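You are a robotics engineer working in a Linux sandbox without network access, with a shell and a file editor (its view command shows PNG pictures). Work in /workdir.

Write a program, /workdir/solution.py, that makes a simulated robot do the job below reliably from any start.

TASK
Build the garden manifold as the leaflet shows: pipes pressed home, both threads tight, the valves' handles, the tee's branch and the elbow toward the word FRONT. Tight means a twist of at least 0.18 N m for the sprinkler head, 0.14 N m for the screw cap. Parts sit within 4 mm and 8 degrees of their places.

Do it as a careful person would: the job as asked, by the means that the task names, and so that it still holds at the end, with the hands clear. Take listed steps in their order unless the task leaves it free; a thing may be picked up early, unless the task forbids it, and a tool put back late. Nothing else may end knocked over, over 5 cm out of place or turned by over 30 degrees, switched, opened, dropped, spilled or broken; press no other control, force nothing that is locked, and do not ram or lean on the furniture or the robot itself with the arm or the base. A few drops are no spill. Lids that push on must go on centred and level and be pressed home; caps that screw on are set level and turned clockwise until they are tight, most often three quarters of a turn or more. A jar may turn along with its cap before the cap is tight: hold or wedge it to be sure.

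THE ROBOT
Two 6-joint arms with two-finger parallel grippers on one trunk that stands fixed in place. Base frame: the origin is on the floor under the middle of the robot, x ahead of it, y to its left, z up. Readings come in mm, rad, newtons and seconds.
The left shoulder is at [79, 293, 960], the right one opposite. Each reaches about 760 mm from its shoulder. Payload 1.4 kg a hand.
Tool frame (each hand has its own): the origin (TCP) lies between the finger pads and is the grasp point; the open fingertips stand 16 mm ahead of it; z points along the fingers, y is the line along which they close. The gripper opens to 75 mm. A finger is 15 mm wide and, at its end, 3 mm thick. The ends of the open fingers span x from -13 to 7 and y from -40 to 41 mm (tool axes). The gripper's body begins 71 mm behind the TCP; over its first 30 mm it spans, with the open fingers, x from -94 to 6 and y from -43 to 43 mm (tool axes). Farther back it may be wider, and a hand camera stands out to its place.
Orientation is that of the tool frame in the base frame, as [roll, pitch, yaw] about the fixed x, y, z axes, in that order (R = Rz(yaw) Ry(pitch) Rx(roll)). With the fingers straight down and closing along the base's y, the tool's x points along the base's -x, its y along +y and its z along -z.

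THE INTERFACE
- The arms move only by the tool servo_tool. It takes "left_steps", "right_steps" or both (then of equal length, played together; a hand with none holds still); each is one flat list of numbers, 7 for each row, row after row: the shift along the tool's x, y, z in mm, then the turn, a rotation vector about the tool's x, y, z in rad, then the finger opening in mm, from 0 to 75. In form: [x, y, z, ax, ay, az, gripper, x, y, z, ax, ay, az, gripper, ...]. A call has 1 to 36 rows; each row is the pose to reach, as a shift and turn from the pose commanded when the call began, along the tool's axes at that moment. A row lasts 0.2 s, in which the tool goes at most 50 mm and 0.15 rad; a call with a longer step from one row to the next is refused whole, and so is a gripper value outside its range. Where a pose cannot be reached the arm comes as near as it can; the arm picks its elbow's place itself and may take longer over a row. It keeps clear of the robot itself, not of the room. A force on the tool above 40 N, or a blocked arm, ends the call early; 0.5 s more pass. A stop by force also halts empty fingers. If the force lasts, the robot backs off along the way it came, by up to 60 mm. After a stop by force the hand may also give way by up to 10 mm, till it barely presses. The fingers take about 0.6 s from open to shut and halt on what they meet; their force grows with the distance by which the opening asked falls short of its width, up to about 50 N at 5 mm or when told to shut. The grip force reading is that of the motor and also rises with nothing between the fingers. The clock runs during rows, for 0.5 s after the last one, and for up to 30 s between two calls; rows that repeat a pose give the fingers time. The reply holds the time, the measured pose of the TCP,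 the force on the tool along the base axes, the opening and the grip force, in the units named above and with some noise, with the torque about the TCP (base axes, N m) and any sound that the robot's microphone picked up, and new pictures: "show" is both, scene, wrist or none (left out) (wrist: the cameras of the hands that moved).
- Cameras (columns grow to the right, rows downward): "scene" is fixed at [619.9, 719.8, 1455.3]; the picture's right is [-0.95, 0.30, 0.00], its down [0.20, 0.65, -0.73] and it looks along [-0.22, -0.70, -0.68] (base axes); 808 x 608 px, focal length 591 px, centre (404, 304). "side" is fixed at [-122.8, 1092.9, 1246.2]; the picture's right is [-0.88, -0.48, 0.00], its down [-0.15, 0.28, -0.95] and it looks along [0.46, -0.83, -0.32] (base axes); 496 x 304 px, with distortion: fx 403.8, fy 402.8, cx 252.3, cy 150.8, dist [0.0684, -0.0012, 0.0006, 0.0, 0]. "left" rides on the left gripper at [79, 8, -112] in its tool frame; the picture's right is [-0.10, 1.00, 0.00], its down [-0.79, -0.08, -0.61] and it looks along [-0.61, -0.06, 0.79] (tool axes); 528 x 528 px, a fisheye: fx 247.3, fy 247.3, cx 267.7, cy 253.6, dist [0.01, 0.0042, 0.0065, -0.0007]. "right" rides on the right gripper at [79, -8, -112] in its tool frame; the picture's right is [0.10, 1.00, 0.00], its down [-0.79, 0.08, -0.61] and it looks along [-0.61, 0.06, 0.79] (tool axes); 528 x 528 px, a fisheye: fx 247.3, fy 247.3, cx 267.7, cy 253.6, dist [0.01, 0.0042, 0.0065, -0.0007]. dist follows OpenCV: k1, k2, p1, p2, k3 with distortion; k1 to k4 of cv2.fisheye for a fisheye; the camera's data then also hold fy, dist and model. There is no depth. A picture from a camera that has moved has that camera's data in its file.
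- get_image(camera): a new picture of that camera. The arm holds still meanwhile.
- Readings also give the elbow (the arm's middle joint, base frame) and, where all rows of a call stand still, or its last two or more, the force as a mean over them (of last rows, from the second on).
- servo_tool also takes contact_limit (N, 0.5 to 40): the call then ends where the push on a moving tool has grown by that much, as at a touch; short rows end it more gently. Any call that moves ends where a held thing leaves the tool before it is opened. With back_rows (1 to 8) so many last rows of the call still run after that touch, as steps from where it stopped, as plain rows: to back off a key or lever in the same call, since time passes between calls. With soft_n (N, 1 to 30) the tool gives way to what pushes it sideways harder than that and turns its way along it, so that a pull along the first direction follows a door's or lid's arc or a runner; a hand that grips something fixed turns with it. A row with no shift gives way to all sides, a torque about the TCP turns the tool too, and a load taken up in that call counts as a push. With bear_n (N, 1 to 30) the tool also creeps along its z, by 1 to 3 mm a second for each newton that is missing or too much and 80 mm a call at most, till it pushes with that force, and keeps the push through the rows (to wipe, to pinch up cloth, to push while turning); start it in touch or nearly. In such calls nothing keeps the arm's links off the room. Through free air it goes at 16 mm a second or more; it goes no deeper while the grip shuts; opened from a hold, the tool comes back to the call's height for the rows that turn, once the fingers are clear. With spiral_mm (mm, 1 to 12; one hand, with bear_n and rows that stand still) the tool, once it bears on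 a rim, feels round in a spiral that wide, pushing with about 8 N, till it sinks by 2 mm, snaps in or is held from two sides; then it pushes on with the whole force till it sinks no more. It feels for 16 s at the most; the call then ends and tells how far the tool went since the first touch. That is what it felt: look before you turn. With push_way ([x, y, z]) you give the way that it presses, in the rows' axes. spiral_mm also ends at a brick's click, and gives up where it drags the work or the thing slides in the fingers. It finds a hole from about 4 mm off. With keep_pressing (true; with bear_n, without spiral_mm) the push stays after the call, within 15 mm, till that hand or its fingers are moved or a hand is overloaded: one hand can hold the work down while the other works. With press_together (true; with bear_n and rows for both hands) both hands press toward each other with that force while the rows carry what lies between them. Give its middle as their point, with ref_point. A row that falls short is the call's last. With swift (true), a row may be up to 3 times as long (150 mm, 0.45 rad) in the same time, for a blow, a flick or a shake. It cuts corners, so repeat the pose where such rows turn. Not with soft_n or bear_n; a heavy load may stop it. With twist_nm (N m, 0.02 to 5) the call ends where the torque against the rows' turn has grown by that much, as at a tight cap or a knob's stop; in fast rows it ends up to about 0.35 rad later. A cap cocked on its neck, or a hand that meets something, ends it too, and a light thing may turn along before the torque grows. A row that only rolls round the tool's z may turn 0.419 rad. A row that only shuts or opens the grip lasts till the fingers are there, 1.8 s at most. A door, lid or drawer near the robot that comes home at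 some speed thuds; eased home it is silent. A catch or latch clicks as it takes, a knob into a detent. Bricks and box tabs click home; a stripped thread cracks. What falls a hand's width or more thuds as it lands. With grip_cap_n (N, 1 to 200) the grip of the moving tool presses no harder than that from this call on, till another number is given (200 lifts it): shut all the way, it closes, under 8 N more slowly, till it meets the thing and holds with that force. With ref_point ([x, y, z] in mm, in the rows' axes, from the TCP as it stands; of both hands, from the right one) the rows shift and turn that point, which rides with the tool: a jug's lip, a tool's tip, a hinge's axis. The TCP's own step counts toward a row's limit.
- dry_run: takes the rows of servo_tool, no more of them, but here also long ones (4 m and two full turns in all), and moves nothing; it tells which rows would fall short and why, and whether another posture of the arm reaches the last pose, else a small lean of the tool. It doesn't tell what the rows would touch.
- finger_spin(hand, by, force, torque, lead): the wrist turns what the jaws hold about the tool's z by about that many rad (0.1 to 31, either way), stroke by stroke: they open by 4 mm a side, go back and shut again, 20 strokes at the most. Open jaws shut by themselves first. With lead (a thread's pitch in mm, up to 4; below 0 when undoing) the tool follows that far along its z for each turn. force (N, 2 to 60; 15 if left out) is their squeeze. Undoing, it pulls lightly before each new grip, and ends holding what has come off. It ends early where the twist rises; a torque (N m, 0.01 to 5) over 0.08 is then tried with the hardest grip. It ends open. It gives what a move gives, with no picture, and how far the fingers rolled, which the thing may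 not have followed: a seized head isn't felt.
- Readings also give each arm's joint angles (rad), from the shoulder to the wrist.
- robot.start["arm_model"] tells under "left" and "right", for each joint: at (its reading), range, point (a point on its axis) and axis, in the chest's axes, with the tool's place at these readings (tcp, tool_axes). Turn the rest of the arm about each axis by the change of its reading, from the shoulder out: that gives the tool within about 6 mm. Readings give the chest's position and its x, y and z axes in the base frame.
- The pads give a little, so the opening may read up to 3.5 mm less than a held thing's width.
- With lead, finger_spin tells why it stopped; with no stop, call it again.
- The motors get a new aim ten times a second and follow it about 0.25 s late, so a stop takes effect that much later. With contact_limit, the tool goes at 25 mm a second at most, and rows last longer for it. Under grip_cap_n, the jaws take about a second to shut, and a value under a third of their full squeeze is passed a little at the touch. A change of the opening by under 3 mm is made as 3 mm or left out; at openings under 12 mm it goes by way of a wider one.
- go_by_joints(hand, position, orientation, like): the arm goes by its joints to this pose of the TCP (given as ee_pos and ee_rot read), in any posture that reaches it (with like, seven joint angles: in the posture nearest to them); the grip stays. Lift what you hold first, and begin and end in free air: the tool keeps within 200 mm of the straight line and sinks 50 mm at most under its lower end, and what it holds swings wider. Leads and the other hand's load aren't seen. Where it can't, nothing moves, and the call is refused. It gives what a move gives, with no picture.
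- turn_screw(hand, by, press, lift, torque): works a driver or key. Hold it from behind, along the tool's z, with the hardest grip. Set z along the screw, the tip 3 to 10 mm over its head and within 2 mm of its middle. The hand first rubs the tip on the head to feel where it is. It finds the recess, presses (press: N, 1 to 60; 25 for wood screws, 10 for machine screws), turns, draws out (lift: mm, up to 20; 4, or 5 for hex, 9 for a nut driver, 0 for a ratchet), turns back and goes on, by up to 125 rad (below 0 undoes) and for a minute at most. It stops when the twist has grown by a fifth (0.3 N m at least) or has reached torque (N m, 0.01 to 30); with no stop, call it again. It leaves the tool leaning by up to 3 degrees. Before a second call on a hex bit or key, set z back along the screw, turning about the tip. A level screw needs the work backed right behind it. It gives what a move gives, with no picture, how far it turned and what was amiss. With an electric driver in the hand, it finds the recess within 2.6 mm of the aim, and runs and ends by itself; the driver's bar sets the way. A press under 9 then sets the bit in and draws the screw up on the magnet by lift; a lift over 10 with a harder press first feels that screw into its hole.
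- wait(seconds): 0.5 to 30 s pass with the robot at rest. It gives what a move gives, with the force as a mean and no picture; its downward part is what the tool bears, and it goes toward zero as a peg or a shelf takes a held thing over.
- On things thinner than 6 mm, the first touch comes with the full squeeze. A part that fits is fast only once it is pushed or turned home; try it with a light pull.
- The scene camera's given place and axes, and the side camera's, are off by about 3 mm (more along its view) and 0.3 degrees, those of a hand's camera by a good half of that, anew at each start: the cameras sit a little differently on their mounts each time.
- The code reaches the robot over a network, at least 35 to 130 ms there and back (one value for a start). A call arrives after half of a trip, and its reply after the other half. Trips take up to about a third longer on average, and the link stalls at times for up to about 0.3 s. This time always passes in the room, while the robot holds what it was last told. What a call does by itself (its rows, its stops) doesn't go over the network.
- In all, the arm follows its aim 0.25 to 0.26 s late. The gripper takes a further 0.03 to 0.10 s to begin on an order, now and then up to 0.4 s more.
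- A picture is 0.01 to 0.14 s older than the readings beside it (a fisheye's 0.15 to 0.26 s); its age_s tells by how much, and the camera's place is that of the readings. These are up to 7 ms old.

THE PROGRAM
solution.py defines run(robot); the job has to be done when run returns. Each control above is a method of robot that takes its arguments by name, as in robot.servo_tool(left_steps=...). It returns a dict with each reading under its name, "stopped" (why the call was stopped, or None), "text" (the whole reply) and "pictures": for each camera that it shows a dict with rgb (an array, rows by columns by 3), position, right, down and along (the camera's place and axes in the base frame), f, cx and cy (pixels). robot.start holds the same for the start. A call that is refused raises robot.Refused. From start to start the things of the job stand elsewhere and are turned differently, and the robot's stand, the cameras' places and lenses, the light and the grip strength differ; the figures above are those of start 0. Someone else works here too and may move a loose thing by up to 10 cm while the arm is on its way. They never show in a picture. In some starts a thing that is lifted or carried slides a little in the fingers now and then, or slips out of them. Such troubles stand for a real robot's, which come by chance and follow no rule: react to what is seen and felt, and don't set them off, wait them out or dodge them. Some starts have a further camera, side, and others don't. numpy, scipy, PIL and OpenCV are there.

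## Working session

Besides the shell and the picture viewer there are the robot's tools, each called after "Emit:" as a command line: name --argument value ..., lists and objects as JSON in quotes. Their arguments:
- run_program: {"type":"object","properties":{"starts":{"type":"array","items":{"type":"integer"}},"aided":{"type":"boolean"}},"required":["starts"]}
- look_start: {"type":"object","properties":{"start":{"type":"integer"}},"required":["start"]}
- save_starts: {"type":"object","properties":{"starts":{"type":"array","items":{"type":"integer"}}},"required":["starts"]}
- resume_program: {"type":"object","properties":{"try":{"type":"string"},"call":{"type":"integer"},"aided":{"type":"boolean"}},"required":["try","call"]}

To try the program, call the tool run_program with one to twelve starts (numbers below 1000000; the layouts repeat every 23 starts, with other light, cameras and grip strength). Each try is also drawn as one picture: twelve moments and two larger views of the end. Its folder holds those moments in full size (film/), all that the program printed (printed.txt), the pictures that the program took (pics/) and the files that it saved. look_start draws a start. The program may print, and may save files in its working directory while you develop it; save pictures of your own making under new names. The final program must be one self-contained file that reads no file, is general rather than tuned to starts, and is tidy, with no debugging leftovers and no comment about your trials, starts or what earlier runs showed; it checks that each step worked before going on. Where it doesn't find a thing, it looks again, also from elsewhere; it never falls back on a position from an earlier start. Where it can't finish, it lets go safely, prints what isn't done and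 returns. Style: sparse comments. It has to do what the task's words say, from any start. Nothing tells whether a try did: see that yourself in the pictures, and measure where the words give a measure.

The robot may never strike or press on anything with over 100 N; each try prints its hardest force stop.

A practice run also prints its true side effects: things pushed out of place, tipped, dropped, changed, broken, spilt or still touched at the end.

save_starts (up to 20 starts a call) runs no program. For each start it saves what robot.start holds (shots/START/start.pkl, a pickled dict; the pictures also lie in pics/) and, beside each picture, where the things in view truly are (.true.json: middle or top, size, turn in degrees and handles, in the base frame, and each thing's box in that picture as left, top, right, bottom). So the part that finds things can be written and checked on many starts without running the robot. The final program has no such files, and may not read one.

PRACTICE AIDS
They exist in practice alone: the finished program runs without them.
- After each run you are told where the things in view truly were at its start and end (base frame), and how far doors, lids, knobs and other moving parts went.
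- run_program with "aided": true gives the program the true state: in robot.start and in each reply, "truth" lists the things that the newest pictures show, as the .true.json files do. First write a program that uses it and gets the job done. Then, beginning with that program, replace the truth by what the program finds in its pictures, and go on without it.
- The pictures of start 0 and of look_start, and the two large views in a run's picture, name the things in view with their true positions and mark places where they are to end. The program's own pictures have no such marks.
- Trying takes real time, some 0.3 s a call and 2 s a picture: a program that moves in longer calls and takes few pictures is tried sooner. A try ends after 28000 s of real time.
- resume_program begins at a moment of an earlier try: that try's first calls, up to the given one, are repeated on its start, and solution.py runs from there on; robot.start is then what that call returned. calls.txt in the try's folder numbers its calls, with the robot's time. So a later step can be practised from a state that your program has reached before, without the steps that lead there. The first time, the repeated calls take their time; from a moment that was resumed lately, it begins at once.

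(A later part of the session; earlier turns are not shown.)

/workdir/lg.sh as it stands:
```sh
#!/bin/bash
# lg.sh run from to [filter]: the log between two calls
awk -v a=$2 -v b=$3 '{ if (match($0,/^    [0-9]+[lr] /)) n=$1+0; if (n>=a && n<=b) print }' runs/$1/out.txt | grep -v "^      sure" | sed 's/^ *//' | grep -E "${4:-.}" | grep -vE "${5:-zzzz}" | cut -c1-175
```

View /workdir/v/a.png

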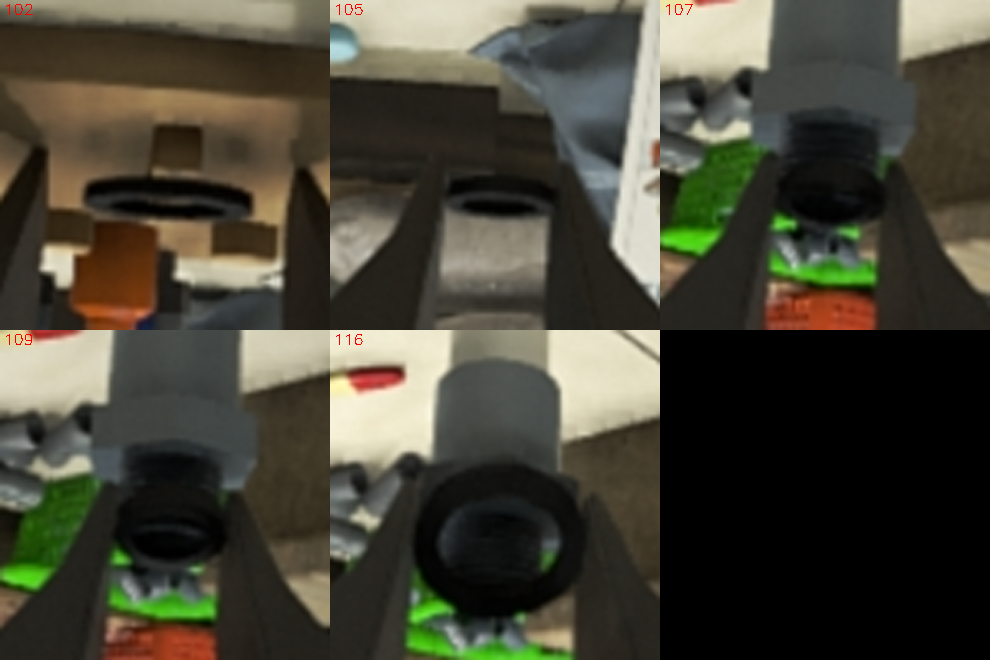

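```bash
cd /workdir && ./lg.sh 029_start95 510 530 . | cut -c1-170; echo; ./lg.sh 029_start106 696 745 . "travel<try|park|find " | cut -c1-170 | head -70
```

```text
510l watch<take g29.8 F(1 -0 -2) Tz-0.02 hand(3.8 -0.0 11.3) s62 T(2.3 1.7 -0.9) t0 y-90.0
>enter #510 t=1212 
511l travel<enter g29.8 F(-0 -1 0) Tz0.04 miss(1.2 -0.6 20.8) lean0.9 hand(3.8 -0.2 11.3) s70 T(-3.8 1.3 1.2) t1 y-49.0 |75 T(1.7 1.4 1.1) t0 y-93.0
512r travel<stand_by g75.0 F(-2 -1 -1) Tz-0.01 miss(1.2 -0.6 20.8) lean0.9
standby 0.2s dist 342 angle 85
513l watch<review g29.8 F(2 0 -1) Tz0.03 miss(0.7 -0.5 20.7) lean0.9 hand(4.0 -0.3 11.3) s72 T(-3.4 1.3 0.4) t1 y-49.0 |76 T(1.6 1.5 1.1) t0 y-93.0
514r second_look<watch g75.0 F(-1 0 -1) Tz0.00 miss(-0.2 -0.4 20.8) lean0.9 hand(4.4 -0.3 10.6) s62 T(-2.6 1.2 0.3) t1 y-49.0 |77 T(1.6 1.5 1.1) t0 y-93.0
515l _go2<enter g29.8 F(-0 0 0) Tz0.01 miss(-1.3 -0.2 5.6) lean1.1 hand(4.4 -0.2 10.7) s75 T(-2.5 0.9 0.6) t1 y-49.0 |74 T(1.5 1.5 1.1) t0 y-93.0
516r second_look<enter g75.0 F(-1 -0 -0) Tz0.00 miss(-1.2 -0.2 5.5) lean1.1 hand(4.3 -0.2 10.7) s0 T(-2.6 1.0 0.6) t1 y-49.0 |72 T(1.5 1.5 1.1) t0 y-93.0
517l _go2<enter g29.8 F(0 0 1) Tz-0.02 miss(1.3 0.3 4.9) lean1.1
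518l _go2<enter g29.8 F(0 -0 0) Tz-0.04 miss(-1.2 0.8 4.3) lean1.0
519l _go2<enter g29.8 F(0 0 1) Tz0.00 miss(0.1 -0.3 3.6) lean0.9
520l touch<enter g29.8 F(0 -1 -0) Tz0.01 miss(0.2 -0.1 -2.7) lean1.1
>seat_washer #520 t=1237 
521l touch<seat_washer g29.8 F(-0 -0 -0) Tz0.01 miss(0.3 0.2 -6.9) lean0.9
522l watch<review g29.8 F(-0 0 0) Tz0.00 miss(-0.7 -0.6 -5.5) lean4.1 hand(4.2 -0.1 9.8) s57 T(-1.5 0.7 -1.1) t9 y-48.0 |68 T(0.9 1.0 1.1) t0 y-93.0
523r second_look<watch g75.0 F(-0 -1 0) Tz-0.01 miss(-0.7 -0.5 -5.5) lean4.1 hand(4.2 -0.1 9.8) s0 T(-1.3 1.0 -1.1) t9 y-48.0 |0 T(1.1 1.3 1.1) t0 y-93.0
>leave #523 t=1244 
524l touch<relax g29.8 F(-1 1 -0) Tz0.01 miss(-0.6 -0.8 -5.6) lean4.1
525l let_go<leave g46.0 F(-1 -0 0) Tz0.00 miss(-0.3 -0.0 -13.7) lean1.1
526l _go2<let_go g46.0 F(1 -0 -1) Tz0.00 miss(-0.3 0.1 -13.9) lean1.1 s48 T(-1.9 1.4 1.2) t0 y-46.0 |74 T(1.0 1.2 1.1) t0 y-93.0
527r second_look<leave g75.0 F(-0 -0 -0) Tz-0.04 miss(-0.3 0.1 -13.9) lean1.1 s0 T(-1.6 1.5 1.2) t0 y-46.0 |78 T(1.4 1.3 1.2) t0 y-93.0
fitted washer True sure 37 miss (-0.3 0.0 -14.0) askew 0.0  T(-1.6 1.6 1.2) t0 y-46.0 |  T(1.4 1.3 1.2) t0 y-93.0
>install #527 t=1249 == sprinkler head
>grab #527 t=1249 sprinkler head R at(373 -362 730) axis(0.0 -0.0 1.0) tilt14 reach316 grip(-2 0 23) cost0.2 play16
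>reach_for #527 t=1249 
528l travel<park g46.0 F(-0 0 -0) Tz0.00
529r travel<reach_for g48.1 F(0 0 2) Tz0.01 s74 T(4.0 0.9 -1.3) t0 y-90.0
530r _go2<reach_for g48.1 F(-0 0 0) Tz0.00 s71 T(4.0 0.8 -1.2) t0 y-90.0

696r watch<take g29.2 F(0 0 -1) Tz0.01 hand(6.7 0.2 3.4) s53 T(-1.7 1.7 0.1) t1 y-85.0
>enter #696 t=1557 
697r travel<enter g29.2 F(-1 -1 0) Tz0.01 miss(-0.3 -0.5 20.6) lean0.6 hand(6.6 0.2 3.4) s5 T(-4.8 0.5 1.7) t1 y-54.0 |58 T(0.5 1.2 1.1) t0 y-90.0
698l travel<stand_by g75.1 F(-1 -1 0) Tz0.02 miss(-0.3 -0.5 20.6) lean0.6
standby 1.0s dist 271 angle 106
699r watch<review g29.2 F(-1 -1 1) Tz0.00 miss(-0.5 -0.4 21.3) lean0.5 hand(6.1 0.1 3.0) s8 T(-4.8 0.3 1.1) t1 y-54.0 |59 T(0.4 1.4 1.2) t0 y-90.0
700l second_look<watch g75.1 F(-2 -0 -0) Tz-0.02 miss(-1.5 -0.9 21.6) lean0.2 hand(6.8 0.1 2.0) s41 T(-3.8 0.9 0.9) t1 y-54.0 |52 T(0.5 1.4 1.1) t0 y-90.0
>regain #700 t=1573 
!!TROUBLE enter 700 the washer is not seen between the fingers
>recover #700 t=1573 
>find_header #700 t=1573 
>inspect #703 t=1589 
fitted adaptor True sure 41 miss (-0.2 -0.1 -22.8) askew -0.0  T(-1.0 0.6 0.8) t0 y-105.0 |  T(0.4 1.0 0.7) t0 y-90.0
>enter #705 t=1599 
707r travel<enter g29.2 F(1 1 1) Tz-0.03 miss(1.1 -0.9 18.8) lean0.5 hand(6.9 -0.0 2.2) s62 T(-4.2 -0.2 1.4) t2 y-25.0 |55 T(0.3 1.2 0.7) t0 y-90.0
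708l travel<stand_by g75.1 F(-1 -0 -2) Tz0.06 miss(1.1 -0.9 18.8) lean0.5
standby 1.0s dist 301 angle 109
709r watch<review g29.2 F(0 0 1) Tz0.01 miss(0.4 -1.0 17.1) lean1.7 hand(7.1 0.0 2.3) s59 T(-3.5 0.0 1.3) t2 y-25.0 |57 T(0.5 1.5 0.7) t0 y-90.0
710l second_look<watch g75.1 F(-2 -0 -1) Tz0.04 miss(-0.3 -2.2 17.4) lean1.9 hand(7.8 0.0 1.1) s83 T(-2.8 1.1 1.0) t2 y-25.0 |53 T(0.7 1.3 0.8) t0 y-90.0
711r _go2<enter g29.2 F(2 2 -0) Tz0.03 miss(-2.0 -1.4 4.2) lean1.2 hand(7.8 0.1 1.2) s42 T(-3.2 1.3 1.1) t2 y-25.0 |43 T(0.6 1.3 0.8) t0 y-90.0
712l second_look<enter g75.1 F(-2 -1 -2) Tz0.04 miss(-2.2 -1.6 4.2) lean1.3 hand(7.9 0.1 1.0) s72 T(-3.1 1.5 1.0) t2 y-25.0 |45 T(0.6 1.2 0.8) t0 y-90.0
713r _go2<enter g29.2 F(2 1 0) Tz-0.03 miss(-0.7 0.9 3.7) lean0.7
714r _go2<enter g29.2 F(2 2 0) Tz-0.02 miss(-1.8 -0.5 2.6) lean1.0
715r _go2<enter g29.2 F(1 1 0) Tz-0.03 miss(1.0 0.9 4.5) lean0.5
716r touch<enter g29.2 F(2 2 0) Tz0.01 miss(2.0 1.3 0.5) lean0.4
>seat_washer #716 t=1628 
717r touch<seat_washer g28.9 F(1 1 0) Tz0.00 miss(0.8 1.1 -9.2) lean0.5
718r watch<review g28.9 F(2 2 -0) Tz0.02 miss(0.8 1.6 -10.9) lean0.7 hand(8.9 0.2 1.8) s9 T(-3.0 -0.1 7.0) t21 y-31.0 |36 T(0.1 1.6 0.8) t0 y-90.0
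719l second_look<watch g75.1 F(-2 0 -1) Tz0.01 miss(0.7 1.5 -10.9) lean0.6 hand(8.8 0.2 2.0) s34 T(-3.1 -0.4 7.1) t21 y-31.0 |49 T(-0.1 1.4 0.8) t0 y-90.0
>regain #719 t=1635 
>leave #719 t=1635 
720r touch<relax g29.2 F(-1 0 -1) Tz-0.01 miss(0.5 1.8 -10.8) lean0.6
721r let_go<leave g45.2 F(2 2 0) Tz-0.01 miss(-0.2 -0.0 -13.7) lean0.7
722r _go2<let_go g45.2 F(2 2 0) Tz-0.02 miss(-0.1 -0.0 -13.9) lean0.7 s14 T(-2.1 1.4 10.0) t20 y-31.0 |48 T(0.1 1.6 0.8) t0 y-90.0
723l second_look<leave g75.1 F(-2 -1 -0) Tz0.04 miss(-0.1 -0.0 -13.9) lean0.6 s39 T(-2.1 1.1 10.1) t20 y-31.0 |51 T(0.1 1.4 0.9) t0 y-90.0
fitted washer True sure -2 miss (-0.2 -0.0 -4.3) askew 0.0  T(-2.1 1.1 0.5) t20 y-31.0 |  T(0.1 1.4 0.9) t0 y-90.0
>regrip #723 t=1641 
>grab #723 t=1641 washer L at(523 128 903) axis(0.0 0.0 1.0) tilt14 reach491 grip(-3 0 11) cost0.3 play16
>reach_for #723 t=1641 
725l travel<reach_for g46.9 F(-2 -0 -1) Tz-0.08 miss(-2.4 1.2 -4.3) lean2.2 s27 T(0.2 -0.5 0.7) t20 y-31.0 |38 T(0.3 1.2 1.0) t0 y-90.0
726l _go2<reach_for g46.9 F(2 -2 0) Tz0.00 miss(-2.8 1.2 -4.3) lean4.3 s26 T(0.4 -0.4 0.6) t20 y-31.0 |26 T(0.2 1.2 0.9) t0 y-90.0
727l _go2<close_in g46.9 F(-3 -0 0) Tz0.02 miss(-2.8 1.3 -4.4) lean5.4 s27 T(0.5 -0.7 0.7) t20 y-31.0 |27 T(0.3 1.1 1.0) t0 y-90.0
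728l _go2<close_in g46.9 F(-1 0 -0) Tz0.05 miss(-2.8 1.4 -4.4) lean6.0 s26 T(0.5 -0.7 0.7) t20 y-31.0 |24 T(0.3 1.1 1.0) t0 y-90.0
729l pinch<grasp g30.3 F(-2 -0 0) Tz0.00 miss(-2.8 1.4 -4.4) lean6.0
730l pinch<grasp g30.3 F(-1 0 1) Tz0.02 miss(-2.8 1.4 -4.4) lean6.0
731l touch<seat_washer g30.3 F(-0 0 1) Tz-0.03 miss(-3.3 -0.1 -5.4) lean1.4
732l watch<review g30.3 F(0 0 1) Tz0.00 miss(-3.1 1.1 -4.9) lean5.5 hand(0.9 -0.1 9.9) s13 T(2.4 0.2 1.0) t20 y-31.0 |26 T(1.4 1.4 1.1) t0 y-90.0
>regain #732 t=1664 
!!TROUBLE seat_washer 732 the washer is not seen between the fingers
>recover #732 t=1664 
>leave #732 t=1664 
733l touch<relax g30.3 F(0 -0 2) Tz-0.03 miss(-3.1 1.7 -4.6) lean5.5
734l let_go<leave g46.2 F(1 -0 0) Tz-0.05 miss(-0.2 0.0 -4.6) lean0.8
735l _go2<let_go g46.2 F(0 -0 -1) Tz0.01 miss(-0.4 0.2 -5.7) lean0.8 s34 T(-1.4 1.3 1.9) t19 y-30.0 |32 T(1.2 1.7 1.0) t0 y-90.0
fitted washer True sure 5 miss (-0.2 0.0 -4.2) askew 0.0  T(-1.5 1.5 0.4) t19 y-30.0 |  T(1.2 1.7 1.0) t0 y-90.0
>find_header #735 t=1668 
>inspect #737 t=1678 
fitted washer True sure 2 miss (-0.2 -0.0 -4.4) askew 0.0  T(-1.5 0.5 0.5) t19 y-30.0 |  T(0.6 0.7 0.7) t0 y-90.0
>seat_washer #739 t=1688 
>regrip #739 t=1688 
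>grab #739 t=1688 washer L at(522 129 903) axis(0.0 0.0 1.0) tilt21 reach490 grip(-4 0 11) cost0.3 play16
>reach_for #739 t=1688 
740l travel<reach_for g46.9 F(-2 1 -1) Tz0.01 miss(-2.7 -0.5 -4.5) lean2.4 s24 T(0.8 1.1 0.8) t19 y-30.0 |42 T(0.2 0.8 0.8) t0 y-90.0
741l _go2<reach_for g46.9 F(-1 0 -0) Tz0.03 miss(-3.0 -0.5 -4.5) lean4.3 s18 T(1.0 1.1 0.9) t19 y-30.0 |33 T(0.2 0.9 0.9) t0 y-90.0
742l _go2<close_in g46.9 F(-2 1 -0) Tz-0.03 miss(-3.2 -0.5 -4.5) lean6.0 s18 T(1.1 1.2 1.0) t19 y-30.0 |29 T(0.1 0.9 0.9) t0 y-90.0
743l pinch<grasp g30.3 F(-2 1 -0) Tz-0.03 miss(-3.2 -0.5 -4.5) lean6.0
744l pinch<grasp g30.3 F(-3 2 0) Tz-0.05 miss(-3.2 -0.5 -4.5) lean6.0
745l touch<seat_washer g30.3 F(-0 -0 2) Tz-0.02 miss(-1.0 0.7 -5.5) lean1.0
```

```bash
cd /workdir && ./lg.sh 029_start110 476 520 . "travel<try|park|find " | cut -c1-170 | head -60; echo; ./lg.sh 029_start97 497 504 . "travel<try|park|find " | cut -c1-170;  echo; ./lg.sh 029_start92 526 534 . "travel<try|park|find " | cut -c1-170; echo;  ./lg.sh 029_start114 536 585 . "travel<try|park|find " | cut -c1-170
```

```text
476l watch<take g29.0 F(-0 0 -0) Tz0.00 hand(7.6 -0.4 16.9) s69 T(-1.3 0.9 0.2) t0 y4.0
>enter #476 t=1106 
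477l travel<enter g29.0 F(-4 1 -1) Tz0.04 miss(3.8 -3.3 21.3) lean0.7 hand(7.5 -0.5 17.1) s59 T(-4.3 -0.6 2.6) t0 y33.0 |64 T(-0.6 -0.8 0.7) t0 y-91.0
478r travel<stand_by g75.0 F(-0 1 0) Tz-0.01 miss(3.8 -3.3 21.3) lean0.7
standby 0.2s dist 274 angle 72
479l watch<review g29.0 F(2 -0 0) Tz-0.01 miss(4.4 -3.6 21.3) lean1.1 hand(7.3 -0.5 17.3) s60 T(-5.1 -0.3 2.6) t0 y33.0 |63 T(-0.8 -0.7 0.7) t0 y-91.0
480r second_look<watch g75.0 F(-1 0 0) Tz-0.01 miss(2.6 -2.7 23.5) lean0.6 hand(8.6 -0.3 14.9) s81 T(-3.4 -0.9 0.5) t0 y33.0 |60 T(-0.7 -0.5 0.8) t0 y-91.0
481l _go2<enter g29.0 F(1 -1 -1) Tz-0.01 miss(-1.1 -0.8 2.4) lean1.1 hand(8.6 -0.3 14.8) s37 T(-2.8 -1.9 0.6) t2 y33.0 |66 T(-0.8 -0.6 0.8) t0 y-91.0
482r second_look<enter g75.0 F(-1 -0 0) Tz-0.02 miss(-1.2 -0.8 2.5) lean1.2 hand(8.7 -0.3 14.6) s41 T(-2.7 -0.9 0.4) t2 y33.0 |51 T(-0.8 -0.6 0.8) t0 y-91.0
483l _go2<enter g29.0 F(5 -2 1) Tz0.00 miss(-1.4 -0.2 1.0) lean1.3
484l _go2<enter g29.4 F(3 -1 1) Tz-0.02 miss(0.8 -0.4 -1.2) lean1.5
485l _go2<enter g29.8 F(3 -1 1) Tz0.00 miss(-1.3 -0.0 2.7) lean1.0
486l touch<enter g29.8 F(1 -0 0) Tz0.03 miss(-1.1 -0.3 -3.0) lean0.9
>seat_washer #486 t=1130 
487l touch<seat_washer g29.8 F(3 -0 1) Tz0.00 miss(0.8 -0.0 -6.3) lean0.5
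488l watch<review g29.8 F(1 -0 0) Tz-0.03 miss(-2.4 0.7 -3.3) lean15.6 hand(11.3 -0.0 11.1) s30 T(1.2 -2.5 0.3) t34 y35.0 |37 T(-1.0 -0.9 0.8) t0 y-91.0
489r second_look<watch g75.0 F(-1 0 0) Tz-0.02 miss(-1.7 0.4 -4.0) lean15.3 hand(10.9 -0.1 11.7) s14 T(0.9 -2.4 0.9) t34 y35.0 |54 T(-0.7 -1.2 0.8) t0 y-91.0
>regain #489 t=1137 
>leave #489 t=1137 
490l touch<relax g29.8 F(0 -1 1) Tz0.04 miss(-1.9 -0.6 -4.2) lean15.3
491l let_go<leave g45.8 F(0 0 1) Tz-0.01 miss(-0.2 0.0 -13.7) lean0.9
492l _go2<let_go g45.8 F(-3 1 -1) Tz0.04 miss(-0.2 0.1 -13.9) lean0.9 s24 T(-0.3 -2.0 10.6) t34 y35.0 |30 T(-0.8 -1.0 0.9) t0 y-91.0
493r second_look<leave g75.0 F(-0 -0 0) Tz0.02 miss(-0.2 0.1 -13.7) lean0.8 s16 T(-0.3 -2.0 10.4) t34 y35.0 |48 T(-0.8 -1.1 0.9) t0 y-91.0
fitted washer True sure 5 miss (-0.2 0.0 -4.8) askew 0.0  T(-0.2 -1.9 1.5) t34 y35.0 |  T(-0.8 -1.1 0.9) t0 y-91.0
>regrip #493 t=1143 
>grab #493 t=1143 washer L at(542 187 903) axis(0.0 -0.0 1.0) tilt14 reach492 grip(-3 0 11) cost0.3 play16
>reach_for #493 t=1143 
495l travel<reach_for g45.8 F(4 -1 1) Tz-0.04 miss(-2.4 0.7 -4.9) lean1.6 s18 T(2.1 -2.3 1.6) t34 y35.0 |32 T(-0.6 -0.9 0.8) t0 y-91.0
!!TROUBLE reach_for 495 the washer is not where it was
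>recover #495 t=1150 
>find_header #495 t=1150 
>inspect #497 t=1159 
fitted washer True sure 8 miss (-0.1 -0.0 -15.3) askew 0.0  T(-0.0 -1.7 12.3) t34 y35.0 |  T(-0.8 -0.6 0.9) t0 y-91.0
>seat_washer #499 t=1168 
>install #499 t=1168 == sprinkler head
>grab #499 t=1168 sprinkler head R at(427 -360 730) axis(0.0 0.0 1.0) tilt6 reach370 grip(-1 0 23) cost0.2 play16
>reach_for #499 t=1168 
501r travel<reach_for g48.0 F(-0 -0 -0) Tz0.03 s58 T(-1.0 0.3 -1.4) t0 y-90.0
502r _go2<reach_for g48.0 F(1 -0 1) Tz0.02 s44 T(-1.0 0.4 -1.5) t0 y-90.0
503r _go2<close_in g48.0 F(-1 0 0) Tz-0.02 s38 T(-1.1 0.5 -1.5) t0 y-90.0
504r pinch<grasp g30.7 F(1 -0 2) Tz0.01
505r pinch<grasp g30.7 F(0 0 3) Tz0.02
506r _go2<take g30.7 F(0 0 -1) Tz0.04
507r watch<take g30.7 F(0 1 -1) Tz0.00 hand(-1.9 0.0 -0.7) s39 T(-1.7 -0.7 -1.5) t0 y-90.0
>set_down #507 t=1203 sprinkler head R at(397 -70 720) axis(0.0 0.0 1.0) tilt7 reach407 grip(-2 -0 22) cost0.3 play16
508r travel<set_down g30.7 F(0 0 0) Tz-0.04
509r watch<set_down g30.7 F(-0 1 0) Tz0.00 hand(-1.8 0.0 -0.9) s48 T(-0.5 -0.2 -1.2) t2 y33.0
510r _go2<set_down g30.7 F(0 -1 0) Tz0.02 hand(-1.8 -0.0 -0.9) s45 T(-0.2 -0.2 -1.9) t2 y34.0
511r touch<set_down g30.7 F(-0 -2 5) Tz0.01
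512r let_go<set_down g46.7 F(1 0 -1) Tz0.00
513r _go2<let_go g46.7 F(-1 -0 -1) Tz-0.03 s69 T(-0.3 -1.4 -0.6) t0 y34.0
>grab #513 t=1221 sprinkler head L at(397 -69 720) axis(0.0 -0.0 1.0) tilt13 reach498 grip(-2 0 19) cost0.5 play16
>reach_for #513 t=1221 
515l travel<reach_for g47.7 F(0 -0 1) Tz-0.01 s47 T(-0.8 1.4 -0.7) t0 y34.0
516l _go2<reach_for g47.7 F(-1 0 0) Tz0.00 s39 T(-0.9 1.4 -0.8) t0 y34.0
517l _go2<close_in g47.7 F(-1 4 0) Tz-0.04 s30 T(-1.0 1.3 -0.9) t0 y34.0
518l pinch<grasp g30.7 F(-1 2 -0) Tz-0.03
519l pinch<grasp g30.7 F(-0 2 0) Tz-0.01
520l _go2<take g30.7 F(0 -0 -1) Tz-0.03

497r watch<take g29.8 F(0 0 -1) Tz0.00 hand(1.0 0.1 8.6) s63 T(-0.0 -0.9 -0.5) t2 y-91.0
>set_down #497 t=1136 washer R at(308 -140 720) axis(0.0 0.0 1.0) tilt7 reach295 grip(-0 -0 10) cost1.1 play16
498r travel<set_down g29.8 F(-0 -0 1) Tz-0.02
499r watch<set_down g29.8 F(-0 0 1) Tz0.01 hand(1.0 -0.0 8.7) s75 T(0.5 -1.2 -1.0) t1 y-1.0
500r _go2<set_down g29.8 F(-0 -1 0) Tz-0.03 hand(0.9 -0.0 8.7) s48 T(0.7 -0.6 -0.9) t0 y0.0
501r touch<set_down g29.8 F(-4 -1 8) Tz0.04
502r touch<relax g29.8 F(0 0 3) Tz-0.02
503r let_go<set_down g45.8 F(-2 -1 5) Tz0.03
504r _go2<let_go g46.0 F(-0 0 -1) Tz0.02 s67 T(1.4 -1.2 -0.6) t0 y-1.0
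>grab #504 t=1152 washer R at(305 -142 720) axis(-0.0 0.0 1.0) tilt6 reach291 grip(2 0 12) cost1.0 play16
>reach_for #504 t=1152 

526l watch<take g29.2 F(-0 -1 0) Tz0.03 hand(4.5 0.0 6.4) s51 T(-0.6 1.6 -1.2) t1 y-88.0
>recover #526 t=1346 
>recover #526 t=1346 
>put_away #526 t=1346 
527l travel<lay_down g29.2 F(0 -0 0) Tz0.04
528l _go2<lay_down g29.2 F(-1 0 1) Tz0.02
529l touch<lay_down g29.2 F(-5 -1 4) Tz0.09
530l touch<relax g28.9 F(-4 1 4) Tz0.04
531l let_go<lay_down g44.9 F(-1 0 0) Tz-0.04
532l _go2<let_go g44.9 F(1 -0 -1) Tz0.02
>search 532 ['washer'] [[414.0, 149.0], [534.0, 269.0]]

536r watch<take g30.0 F(-0 -1 -1) Tz0.01 hand(2.7 0.4 6.6) s47 T(-1.1 -0.7 -1.1) t0 y-87.0
>recover #536 t=1391 
>recover #536 t=1391 
>put_away #536 t=1391 
537r travel<lay_down g30.0 F(-2 -2 1) Tz-0.02
538r _go2<lay_down g30.0 F(-1 -0 0) Tz0.00
539r touch<lay_down g29.0 F(-1 -0 3) Tz0.06
540r let_go<lay_down g44.8 F(-5 -3 9) Tz0.15
541r _go2<let_go g45.1 F(1 0 -2) Tz0.04
>search 541 ['washer'] [[373.0, -201.0], [493.0, -81.0]]
searched 7s 547 missing [] washe(430 -141 723)
>grab #547 t=1426 washer L at(430 -141 721) axis(0.1 0.0 1.0) tilt26 reach574 grip(-3 0 12) cost2.2 play16
>reach_for #547 t=1426 
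!!TROUBLE reach_for 548 no clear way for the left arm
>recover #548 t=1436 
>grab #548 t=1436 washer L at(430 -141 721) axis(0.1 0.0 1.0) tilt27 reach573 grip(-3 0 12) cost2.7 play16
>reach_for #548 t=1436 
!!TROUBLE reach_for 548 no clear way for the left arm
>recover #548 t=1436 
>grab #548 t=1436 washer L at(430 -141 721) axis(0.1 0.0 1.0) tilt32 reach573 grip(-4 0 12) cost2.9 play16
>reach_for #548 t=1436 
549l travel<reach_for g46.7 F(1 0 0) Tz0.02 s58 T(4.5 -2.2 -1.6) t0 y-53.0
550l _go2<reach_for g46.7 F(-1 2 1) Tz0.00 s63 T(4.7 -2.2 -1.5) t0 y-53.0
551l _go2<close_in g46.7 F(-2 2 1) Tz0.04 s64 T(4.7 -2.1 -1.5) t0 y-53.0
552l _go2<close_in g46.7 F(-2 2 0) Tz0.04 s65 T(4.7 -2.1 -1.4) t0 y-53.0
553l touch<grab g46.7 F(-2 3 3) Tz0.03
554l pinch<grasp g29.8 F(-2 1 0) Tz0.00
555l pinch<grasp g29.7 F(-1 0 0) Tz0.03
556l _go2<take g29.8 F(0 0 -1) Tz-0.01
557l watch<take g29.8 F(1 -0 -1) Tz-0.02 hand(3.1 0.2 14.4) s35 T(4.6 -2.5 -2.5) t0 y-59.0
>enter #557 t=1484 
558l travel<enter g29.8 F(2 -0 0) Tz0.01 miss(3.5 -3.1 20.6) lean0.5 hand(3.0 0.2 14.6) s49 T(1.2 -4.1 -1.5) t2 y-70.0 |65 T(0.2 -1.9 1.0) t0 y-84.0
559r travel<stand_by g75.0 F(-3 -2 -2) Tz-0.03 miss(3.5 -3.1 20.6) lean0.5
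standby 0.4s dist 304 angle 95
560l watch<review g29.8 F(1 -0 -0) Tz0.03 miss(3.6 -3.1 20.2) lean0.9 hand(2.9 0.2 14.7) s45 T(1.3 -4.2 -1.2) t2 y-70.0 |66 T(0.3 -2.1 1.0) t0 y-84.0
561r second_look<watch g75.0 F(-2 -2 -0) Tz-0.02 miss(6.5 -4.7 18.3) lean0.9 hand(1.1 -0.1 17.9) s70 T(-2.5 -2.6 0.6) t2 y-70.0 |75 T(0.3 -2.3 1.0) t0 y-84.0
562l _go2<enter g29.9 F(3 -1 1) Tz0.01 miss(-0.8 -1.8 8.2) lean0.7 hand(1.1 -0.0 17.9) s48 T(-2.3 -2.6 0.7) t0 y-70.0 |65 T(0.3 -2.3 1.0) t0 y-84.0
563r second_look<enter g75.0 F(-2 -1 -2) Tz-0.04 miss(-0.6 -1.9 8.1) lean0.8 hand(1.0 -0.1 18.0) s67 T(-2.4 -2.5 0.9) t0 y-69.0 |74 T(0.3 -2.4 1.0) t0 y-84.0
564l _go2<enter g29.8 F(-1 -0 0) Tz0.04 miss(-0.7 -0.6 4.4) lean0.7
565l _go2<enter g29.8 F(-1 -0 -0) Tz-0.03 miss(-0.8 -0.5 5.6) lean0.9
566l _go2<enter g29.8 F(-0 0 1) Tz0.01 miss(0.7 -0.1 4.7) lean0.5
567l touch<enter g29.7 F(-0 0 -0) Tz-0.01 miss(0.9 0.4 -3.9) lean0.6
>seat_washer #567 t=1509 
568l touch<seat_washer g29.7 F(-0 0 -0) Tz0.01 miss(-0.5 -0.3 -8.9) lean0.8
569l watch<review g29.7 F(0 0 0) Tz0.07 miss(-2.6 1.0 -11.3) lean8.0 hand(4.2 -0.1 18.7) s19 T(0.4 -3.1 -1.9) t0 y-70.0 |60 T(0.5 -2.3 1.0) t0 y-84.0
570r second_look<watch g75.0 F(-1 -0 -1) Tz0.00 miss(-1.0 0.1 -12.5) lean7.6 hand(3.2 -0.2 20.7) s57 T(-1.2 -2.2 -0.6) t0 y-70.0 |72 T(0.5 -2.1 1.0) t0 y-84.0
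>regain #570 t=1516 
>leave #570 t=1516 
571l touch<relax g29.7 F(-0 0 0) Tz-0.02 miss(-1.2 1.3 -12.6) lean7.6
572l let_go<leave g45.7 F(2 0 0) Tz0.01 miss(-0.2 -0.0 -13.7) lean0.7
573l _go2<let_go g45.7 F(0 -1 0) Tz-0.01 miss(-0.2 -0.0 -13.7) lean0.7 s56 T(-2.0 -2.8 0.7) t0 y-70.0 |63 T(0.2 -2.7 1.0) t0 y-84.0
574r second_look<leave g75.0 F(-1 -1 -0) Tz-0.01 miss(-0.1 -0.1 -13.9) lean0.8 s55 T(-2.1 -2.5 1.0) t0 y-70.0 |74 T(0.3 -2.4 1.0) t0 y-84.0
fitted washer True sure 28 miss (-0.2 -0.0 -14.1) askew -0.0  T(-2.1 -2.5 1.2) t0 y-70.0 |  T(0.3 -2.4 1.0) t0 y-84.0
>install #574 t=1522 == sprinkler head
>grab #574 t=1522 sprinkler head R at(376 -359 730) axis(0.0 0.0 1.0) tilt44 reach316 grip(-6 0 20) cost0.5 play16
>reach_for #574 t=1522 
576r travel<reach_for g48.0 F(0 -1 2) Tz0.01 s62 T(1.0 -1.6 -2.0) t0 y-90.0
577r _go2<reach_for g48.0 F(-2 -0 1) Tz0.00 s57 T(1.0 -1.6 -2.0) t0 y-90.0
578r _go2<close_in g48.0 F(-2 -0 -0) Tz0.02 s50 T(1.1 -1.5 -2.1) t0 y-90.0
579r pinch<grasp g30.7 F(-2 -1 0) Tz0.02
580r pinch<grasp g30.7 F(-1 1 1) Tz0.01
581r _go2<take g30.7 F(-0 0 -2) Tz-0.03
582r watch<take g30.7 F(0 0 -1) Tz0.03 hand(-5.0 -0.0 3.8) s47 T(0.5 -1.4 -1.2) t0 y-90.0
>enter #582 t=1547 
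583r travel<enter g30.7 F(-2 -2 -1) Tz0.02 miss(-1.7 1.6 15.5) lean0.7 hand(-5.0 -0.0 3.8) s34 T(-2.9 -2.0 0.7) t0 y-66.0 |66 T(0.2 -2.0 1.0) t0 y-84.0
584l travel<stand_by g74.7 F(-2 -1 -1) Tz0.04 miss(-1.7 1.6 15.5) lean0.7
standby 1.4s dist 236 angle 122
585r watch<review g30.7 F(-1 -2 -1) Tz-0.01 miss(-1.3 2.2 15.5) lean0.3 hand(-4.9 -0.1 4.1) s34 T(-3.1 -2.3 0.6) t1 y-66.0 |66 T(0.2 -1.9 1.0) t0 y-84.0
```

```bash
cd /workdir && cat tr.py; python tr.py 029_start110 495 640 washer,sprinkler 1 | head -40; ./lg.sh 029_start110 521 600 . "travel<try|park|find " | cut -c1-170 | head -64
```

```text
# tr.py run from to name[,name]: the truth of some things whenever it changes
import pickle,sys,numpy as np
log=pickle.load(open('runs/%s/tape.pkl'%sys.argv[1],'rb')); a,b=int(sys.argv[2]),int(sys.argv[3]); last={}; tol=float(sys.argv[5]) if len(sys.argv)>5 else 1.5
for n in sorted(log):
    r=log[n][2]
    if a<=n<=b and isinstance(r,dict):
        out=[]
        for name in sys.argv[4].split(','):
            for i,t in enumerate([t for t in r.get('truth') or [] if name in t['name']][:1]):
                v=np.r_[t['centre'],t['tilt']/2,t['yaw']/2]
                if name not in last or np.abs(v-last[name]).max()>tol: last[name]=v; out.append('%s %s t%s y%s'%(name,' '.join('%g'%x for x in t['centre']),t['tilt'],t['yaw']))
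        if out: print(n,'; '.join(out))
495 washer 542 185 906 t34 y35.0; sprinkler 426 -360 751 t0 y-90.0
506 sprinkler 424 -361 779 t0 y-90.0
508 sprinkler 399 -73 773 t2 y33.0
510 sprinkler 398 -70 747 t2 y34.0
511 sprinkler 397 -71 743 t2 y34.0
518 sprinkler 398 -73 743 t0 y34.0
520 sprinkler 397 -71 768 t0 y34.0
522 sprinkler 536 185 957 t0 y63.0
526 washer 542 185 906 t30 y34.0; sprinkler 537 184 935 t2 y63.0
528 washer 541 185 906 t27 y33.0; sprinkler 539 185 935 t1 y63.0
529 sprinkler 541 184 937 t1 y63.0
530 washer 541 185 908 t3 y32.0; sprinkler 538 185 933 t2 y63.0
532 washer 540 185 896 t1 y27.0; sprinkler 537 186 931 t1 y63.0
533 sprinkler 540 185 931 t2 y63.0
534 sprinkler 541 185 925 t1 y63.0
536 washer 539 185 896 t1 y16.0; sprinkler 540 185 925 t1 y52.0
545 washer 538 185 896 t1 y20.0; sprinkler 538 185 926 t1 y56.0
554 sprinkler 539 185 925 t1 y37.0
555 sprinkler 539 185 925 t1 y16.0
556 sprinkler 539 185 925 t1 y-4.0
566 sprinkler 539 185 925 t1 y-24.0
567 sprinkler 539 185 925 t1 y-45.0
568 sprinkler 539 185 925 t1 y-65.0
578 washer 540 186 896 t1 y20.0; sprinkler 540 185 924 t1 y-84.0
579 sprinkler 539 185 924 t1 y-105.0
580 sprinkler 539 185 924 t1 y-125.0
586 washer 581 173 896 t0 y9.0; sprinkler 581 173 924 t0 y-149.0
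596 sprinkler 583 173 924 t1 y-150.0
597 washer 583 172 896 t1 y7.0
604 sprinkler 583 173 924 t0 y-170.0
605 sprinkler 583 174 924 t0 y170.0
606 sprinkler 583 174 924 t0 y157.0
617 sprinkler 583 173 924 t1 y137.0
618 sprinkler 583 173 924 t0 y117.0
619 sprinkler 583 173 923 t0 y104.0
629 sprinkler 583 173 923 t0 y85.0
630 sprinkler 583 173 923 t0 y65.0
631 sprinkler 583 173 923 t0 y53.0
639 sprinkler 584 174 923 t0 y34.0
640 washer 584 174 896 t0 y7.0; sprinkler 584 174 923 t0 y14.0
521l watch<take g30.7 F(-1 -0 -1) Tz0.00 hand(-3.9 -0.3 -2.6) s29 T(-0.9 1.6 -1.2) t0 y34.0
>enter #521 t=1244 
522l travel<enter g30.7 F(-2 -0 -1) Tz0.03 miss(-1.6 -1.0 25.4) lean0.3 hand(-3.8 -0.3 -2.7) s28 T(-4.4 -0.8 1.6) t0 y63.0 |31 T(-0.5 -0.4 0.7) t0 y-91.0
523r travel<stand_by g74.9 F(-2 -2 0) Tz0.02 miss(-1.6 -1.0 25.4) lean0.3
standby 0.4s dist 242 angle 97
524l watch<review g30.7 F(-1 1 -1) Tz0.03 miss(-1.4 -0.5 26.3) lean0.9 hand(-3.8 -0.2 -2.8) s24 T(-4.7 -0.8 1.5) t0 y63.0 |27 T(-0.8 -0.2 0.7) t0 y-91.0
525r second_look<watch g74.9 F(-2 -2 0) Tz0.01 miss(-2.7 -0.0 27.3) lean0.7 hand(-2.8 -0.1 -4.1) s69 T(-3.4 -1.2 0.6) t0 y63.0 |58 T(-0.7 -0.2 0.7) t0 y-91.0
>regain #525 t=1257 
526l _go2<enter g30.7 F(0 1 1) Tz0.01 miss(-2.6 -1.0 4.8) lean1.3 hand(-2.9 -0.1 -4.1) s18 T(-3.2 -1.3 0.1) t2 y63.0 |57 T(-0.7 -0.3 0.7) t0 y-91.0
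527r second_look<enter g74.9 F(-2 -2 0) Tz0.00 miss(-2.7 -1.0 4.9) lean1.4 hand(-2.8 -0.1 -4.2) s63 T(-3.2 -1.3 -0.0) t2 y63.0 |51 T(-0.7 -0.3 0.7) t0 y-91.0
528l _go2<enter g30.7 F(3 -1 1) Tz0.02 miss(-1.1 0.0 3.8) lean0.9
529l _go2<enter g30.7 F(2 -0 0) Tz0.01 miss(1.3 -1.2 5.6) lean0.8
530l _go2<enter g30.7 F(2 -0 2) Tz0.02 miss(-2.0 -0.0 1.9) lean1.5
531l touch<enter g30.7 F(-0 -0 2) Tz0.03 miss(-2.1 0.8 1.1) lean1.0
532l touch<enter g30.7 F(2 -0 5) Tz0.00 miss(-2.7 0.2 -1.0) lean0.8
533l _go2<enter g30.7 F(2 -2 -1) Tz-0.02 miss(0.0 -0.2 0.7) lean1.1
534l touch<enter g30.7 F(4 0 2) Tz-0.04 miss(0.4 -0.0 -5.8) lean0.8
>screw_tight #534 t=1274 
535l touch<screw_tight g30.7 F(3 -1 4) Tz0.02 miss(0.1 -0.9 -6.7) lean0.2
536l touch<turn_part g30.7 F(-3 1 3) Tz0.03 miss(-0.0 -0.7 -7.2) lean0.8
>leave #536 t=1276 
537l touch<relax g30.7 F(-2 -0 0) Tz0.00 miss(0.2 0.2 -6.2) lean0.9
538l let_go<leave g46.7 F(1 0 0) Tz-0.01 miss(-0.1 -0.0 -6.2) lean0.8
539l _go2<let_go g46.7 F(-0 0 -1) Tz0.02 miss(-0.1 -0.0 -6.1) lean0.8 s33 T(-3.0 -0.7 0.9) t0 y52.0 |52 T(-0.0 -0.8 0.8) t0 y-91.0
540r second_look<leave g74.9 F(-1 -0 1) Tz0.01 miss(-0.2 0.0 -5.9) lean0.8 s56 T(-3.2 -0.6 0.8) t0 y52.0 |61 T(-0.2 -0.5 0.8) t0 y-91.0
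fitted sprinkler head True sure 24 miss (-0.2 0.0 -5.8) askew 0.0  T(-3.2 -0.5 0.7) t0 y52.0 |  T(-0.2 -0.5 0.8) t0 y-91.0
>reach_for #540 t=1281 hold left tilt60
542l travel<reach_for g42.7 F(-2 -2 1) Tz0.01 miss(-0.9 -0.0 -46.5) lean1.1 s24 T(-2.5 -0.3 0.5) t0 y4.0 |24 T(-0.0 -0.4 0.8) t0 y-91.0
543l _go2<reach_for g42.7 F(3 1 -1) Tz-0.03 miss(-0.9 0.0 -46.5) lean1.1 s25 T(-2.5 -0.2 0.4) t0 y4.0 |25 T(0.0 -0.4 0.8) t0 y-91.0
544l _go2<close_in g42.7 F(2 2 -1) Tz0.02 miss(-0.9 0.0 -46.5) lean1.1 s24 T(-2.5 -0.3 0.4) t0 y4.0 |24 T(0.1 -0.4 0.8) t0 y-91.0
545l pinch<screw_tight g25.8 F(2 0 0) Tz-0.03 miss(-0.9 0.0 -46.5) lean1.1
546l pinch<screw_tight g25.8 F(1 0 -1) Tz0.02 miss(-0.9 0.0 -46.5) lean1.1
>tighten #546 t=1319 worth 2.3 steps 8 sprinkler head R at(542 186 897) axis(0.0 -0.0 1.0) tilt74 reach676 grip(-9 0 12) cost2.0 play16
>reach_for #546 t=1319 
547r travel<reach_for g47.8 F(-1 -2 1) Tz0.00 miss(-0.4 -0.0 -5.0) lean0.9 s58 T(-3.7 -1.3 0.6) t1 y56.0 |21 T(-0.7 -0.5 0.8) t0 y-90.0
548r _go2<reach_for g47.8 F(-2 -2 1) Tz0.03 miss(-0.3 -0.1 -5.0) lean0.8 s43 T(-3.7 -1.2 0.6) t1 y56.0 |18 T(-0.7 -0.6 0.8) t0 y-90.0
549r _go2<close_in g47.8 F(-2 -2 0) Tz-0.01 miss(-0.3 -0.1 -5.0) lean0.7 s37 T(-3.6 -1.1 0.6) t1 y56.0 |14 T(-0.7 -0.5 0.8) t0 y-90.0
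550r _go2<close_in g47.8 F(0 1 -1) Tz-0.02 miss(-0.3 -0.1 -5.1) lean0.7 s38 T(-3.5 -1.0 0.6) t1 y56.0 |11 T(-0.7 -0.5 0.8) t0 y-90.0
551r _go2<close_in g47.8 F(2 2 0) Tz0.02 miss(-0.4 -0.2 -5.1) lean0.7 s29 T(-3.6 -0.9 0.6) t1 y56.0 |12 T(-0.7 -0.5 0.8) t0 y-90.0
552r pinch<grasp g30.9 F(1 -0 0) Tz0.01 miss(-0.4 -0.2 -5.1) lean0.7
553r pinch<grasp g30.9 F(0 1 0) Tz0.04 miss(-0.4 -0.2 -5.1) lean0.7
554r touch<turn_part g30.9 F(-1 -1 3) Tz0.06 miss(-1.2 -0.8 -8.0) lean1.4
555r touch<turn_part g30.9 F(-5 -4 5) Tz0.08 miss(0.0 -1.2 -8.6) lean1.1
556r touch<turn_part g30.9 F(-3 -3 4) Tz0.04 miss(1.3 -2.2 -8.7) lean0.7
>leave #556 t=1340 
557r touch<relax g30.9 F(-0 2 2) Tz0.04 miss(1.4 -2.4 -6.4) lean0.8
558r let_go<leave g46.9 F(-1 -1 -1) Tz0.00 miss(-0.2 0.0 -6.4) lean0.9
559r _go2<tighten g46.9 F(-0 -1 -0) Tz0.04 miss(-0.2 0.0 -6.4) lean0.9
560r _go2<tighten g46.9 F(-2 -1 0) Tz-0.03 miss(0.1 -0.3 -5.9) lean1.2 s41 T(-3.0 -1.1 0.7) t1 y-4.0 |32 T(0.1 -0.5 0.8) t0 y-90.0
561r _go2<close_in g46.9 F(-1 -1 -0) Tz-0.01 miss(0.2 -0.4 -5.8) lean1.1 s34 T(-3.1 -1.0 0.8) t1 y-4.0 |25 T(0.0 -0.5 0.8) t0 y-90.0
562r _go2<close_in g46.9 F(0 -1 0) Tz0.01 miss(0.2 -0.4 -5.8) lean1.1 s27 T(-3.1 -1.0 0.8) t1 y-4.0 |27 T(-0.0 -0.5 0.8) t0 y-90.0
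563r _go2<close_in g46.9 F(1 1 1) Tz-0.02 miss(0.2 -0.4 -5.8) lean1.1 s37 T(-3.1 -0.9 0.7) t1 y-4.0 |25 T(-0.1 -0.4 0.8) t0 y-90.0
564r pinch<grasp g30.9 F(1 0 1) Tz0.03 miss(0.2 -0.4 -5.8) lean1.1
565r pinch<grasp g30.9 F(1 0 1) Tz0.03 miss(0.2 -0.4 -5.8) lean1.1
566r touch<turn_part g30.9 F(-2 -2 3) Tz0.05 miss(-1.1 -0.2 -8.8) lean1.0
567r touch<turn_part g30.9 F(-3 -4 4) Tz0.02 miss(-0.5 -0.3 -9.0) lean0.9
568r touch<turn_part g30.9 F(-2 -4 3) Tz0.01 miss(-0.2 -0.6 -8.6) lean0.6
>leave #568 t=1361 
569r touch<relax g30.9 F(-2 0 2) Tz0.03 miss(0.2 -0.6 -7.1) lean1.0
570r let_go<leave g46.9 F(-0 1 0) Tz-0.02 miss(-0.2 -0.0 -7.1) lean0.8
571r _go2<tighten g46.9 F(-0 -0 -1) Tz-0.02 miss(-0.2 -0.0 -7.1) lean0.8
572r _go2<tighten g46.9 F(-2 -1 0) Tz-0.01 miss(-0.1 -0.3 -6.5) lean0.9 s37 T(-3.1 -0.6 1.3) t1 y-65.0 |25 T(0.8 -0.2 0.8) t0 y-91.0
573r _go2<close_in g46.9 F(2 1 -1) Tz-0.04 miss(-0.2 -0.4 -6.5) lean1.0 s36 T(-3.2 -0.4 1.2) t1 y-65.0 |19 T(0.6 -0.2 0.8) t0 y-91.0
574r _go2<close_in g46.9 F(1 1 -0) Tz0.01 miss(-0.1 -0.4 -6.4) lean0.8 s41 T(-3.1 -0.5 1.1) t1 y-65.0 |32 T(0.4 -0.3 0.8) t0 y-91.0
```

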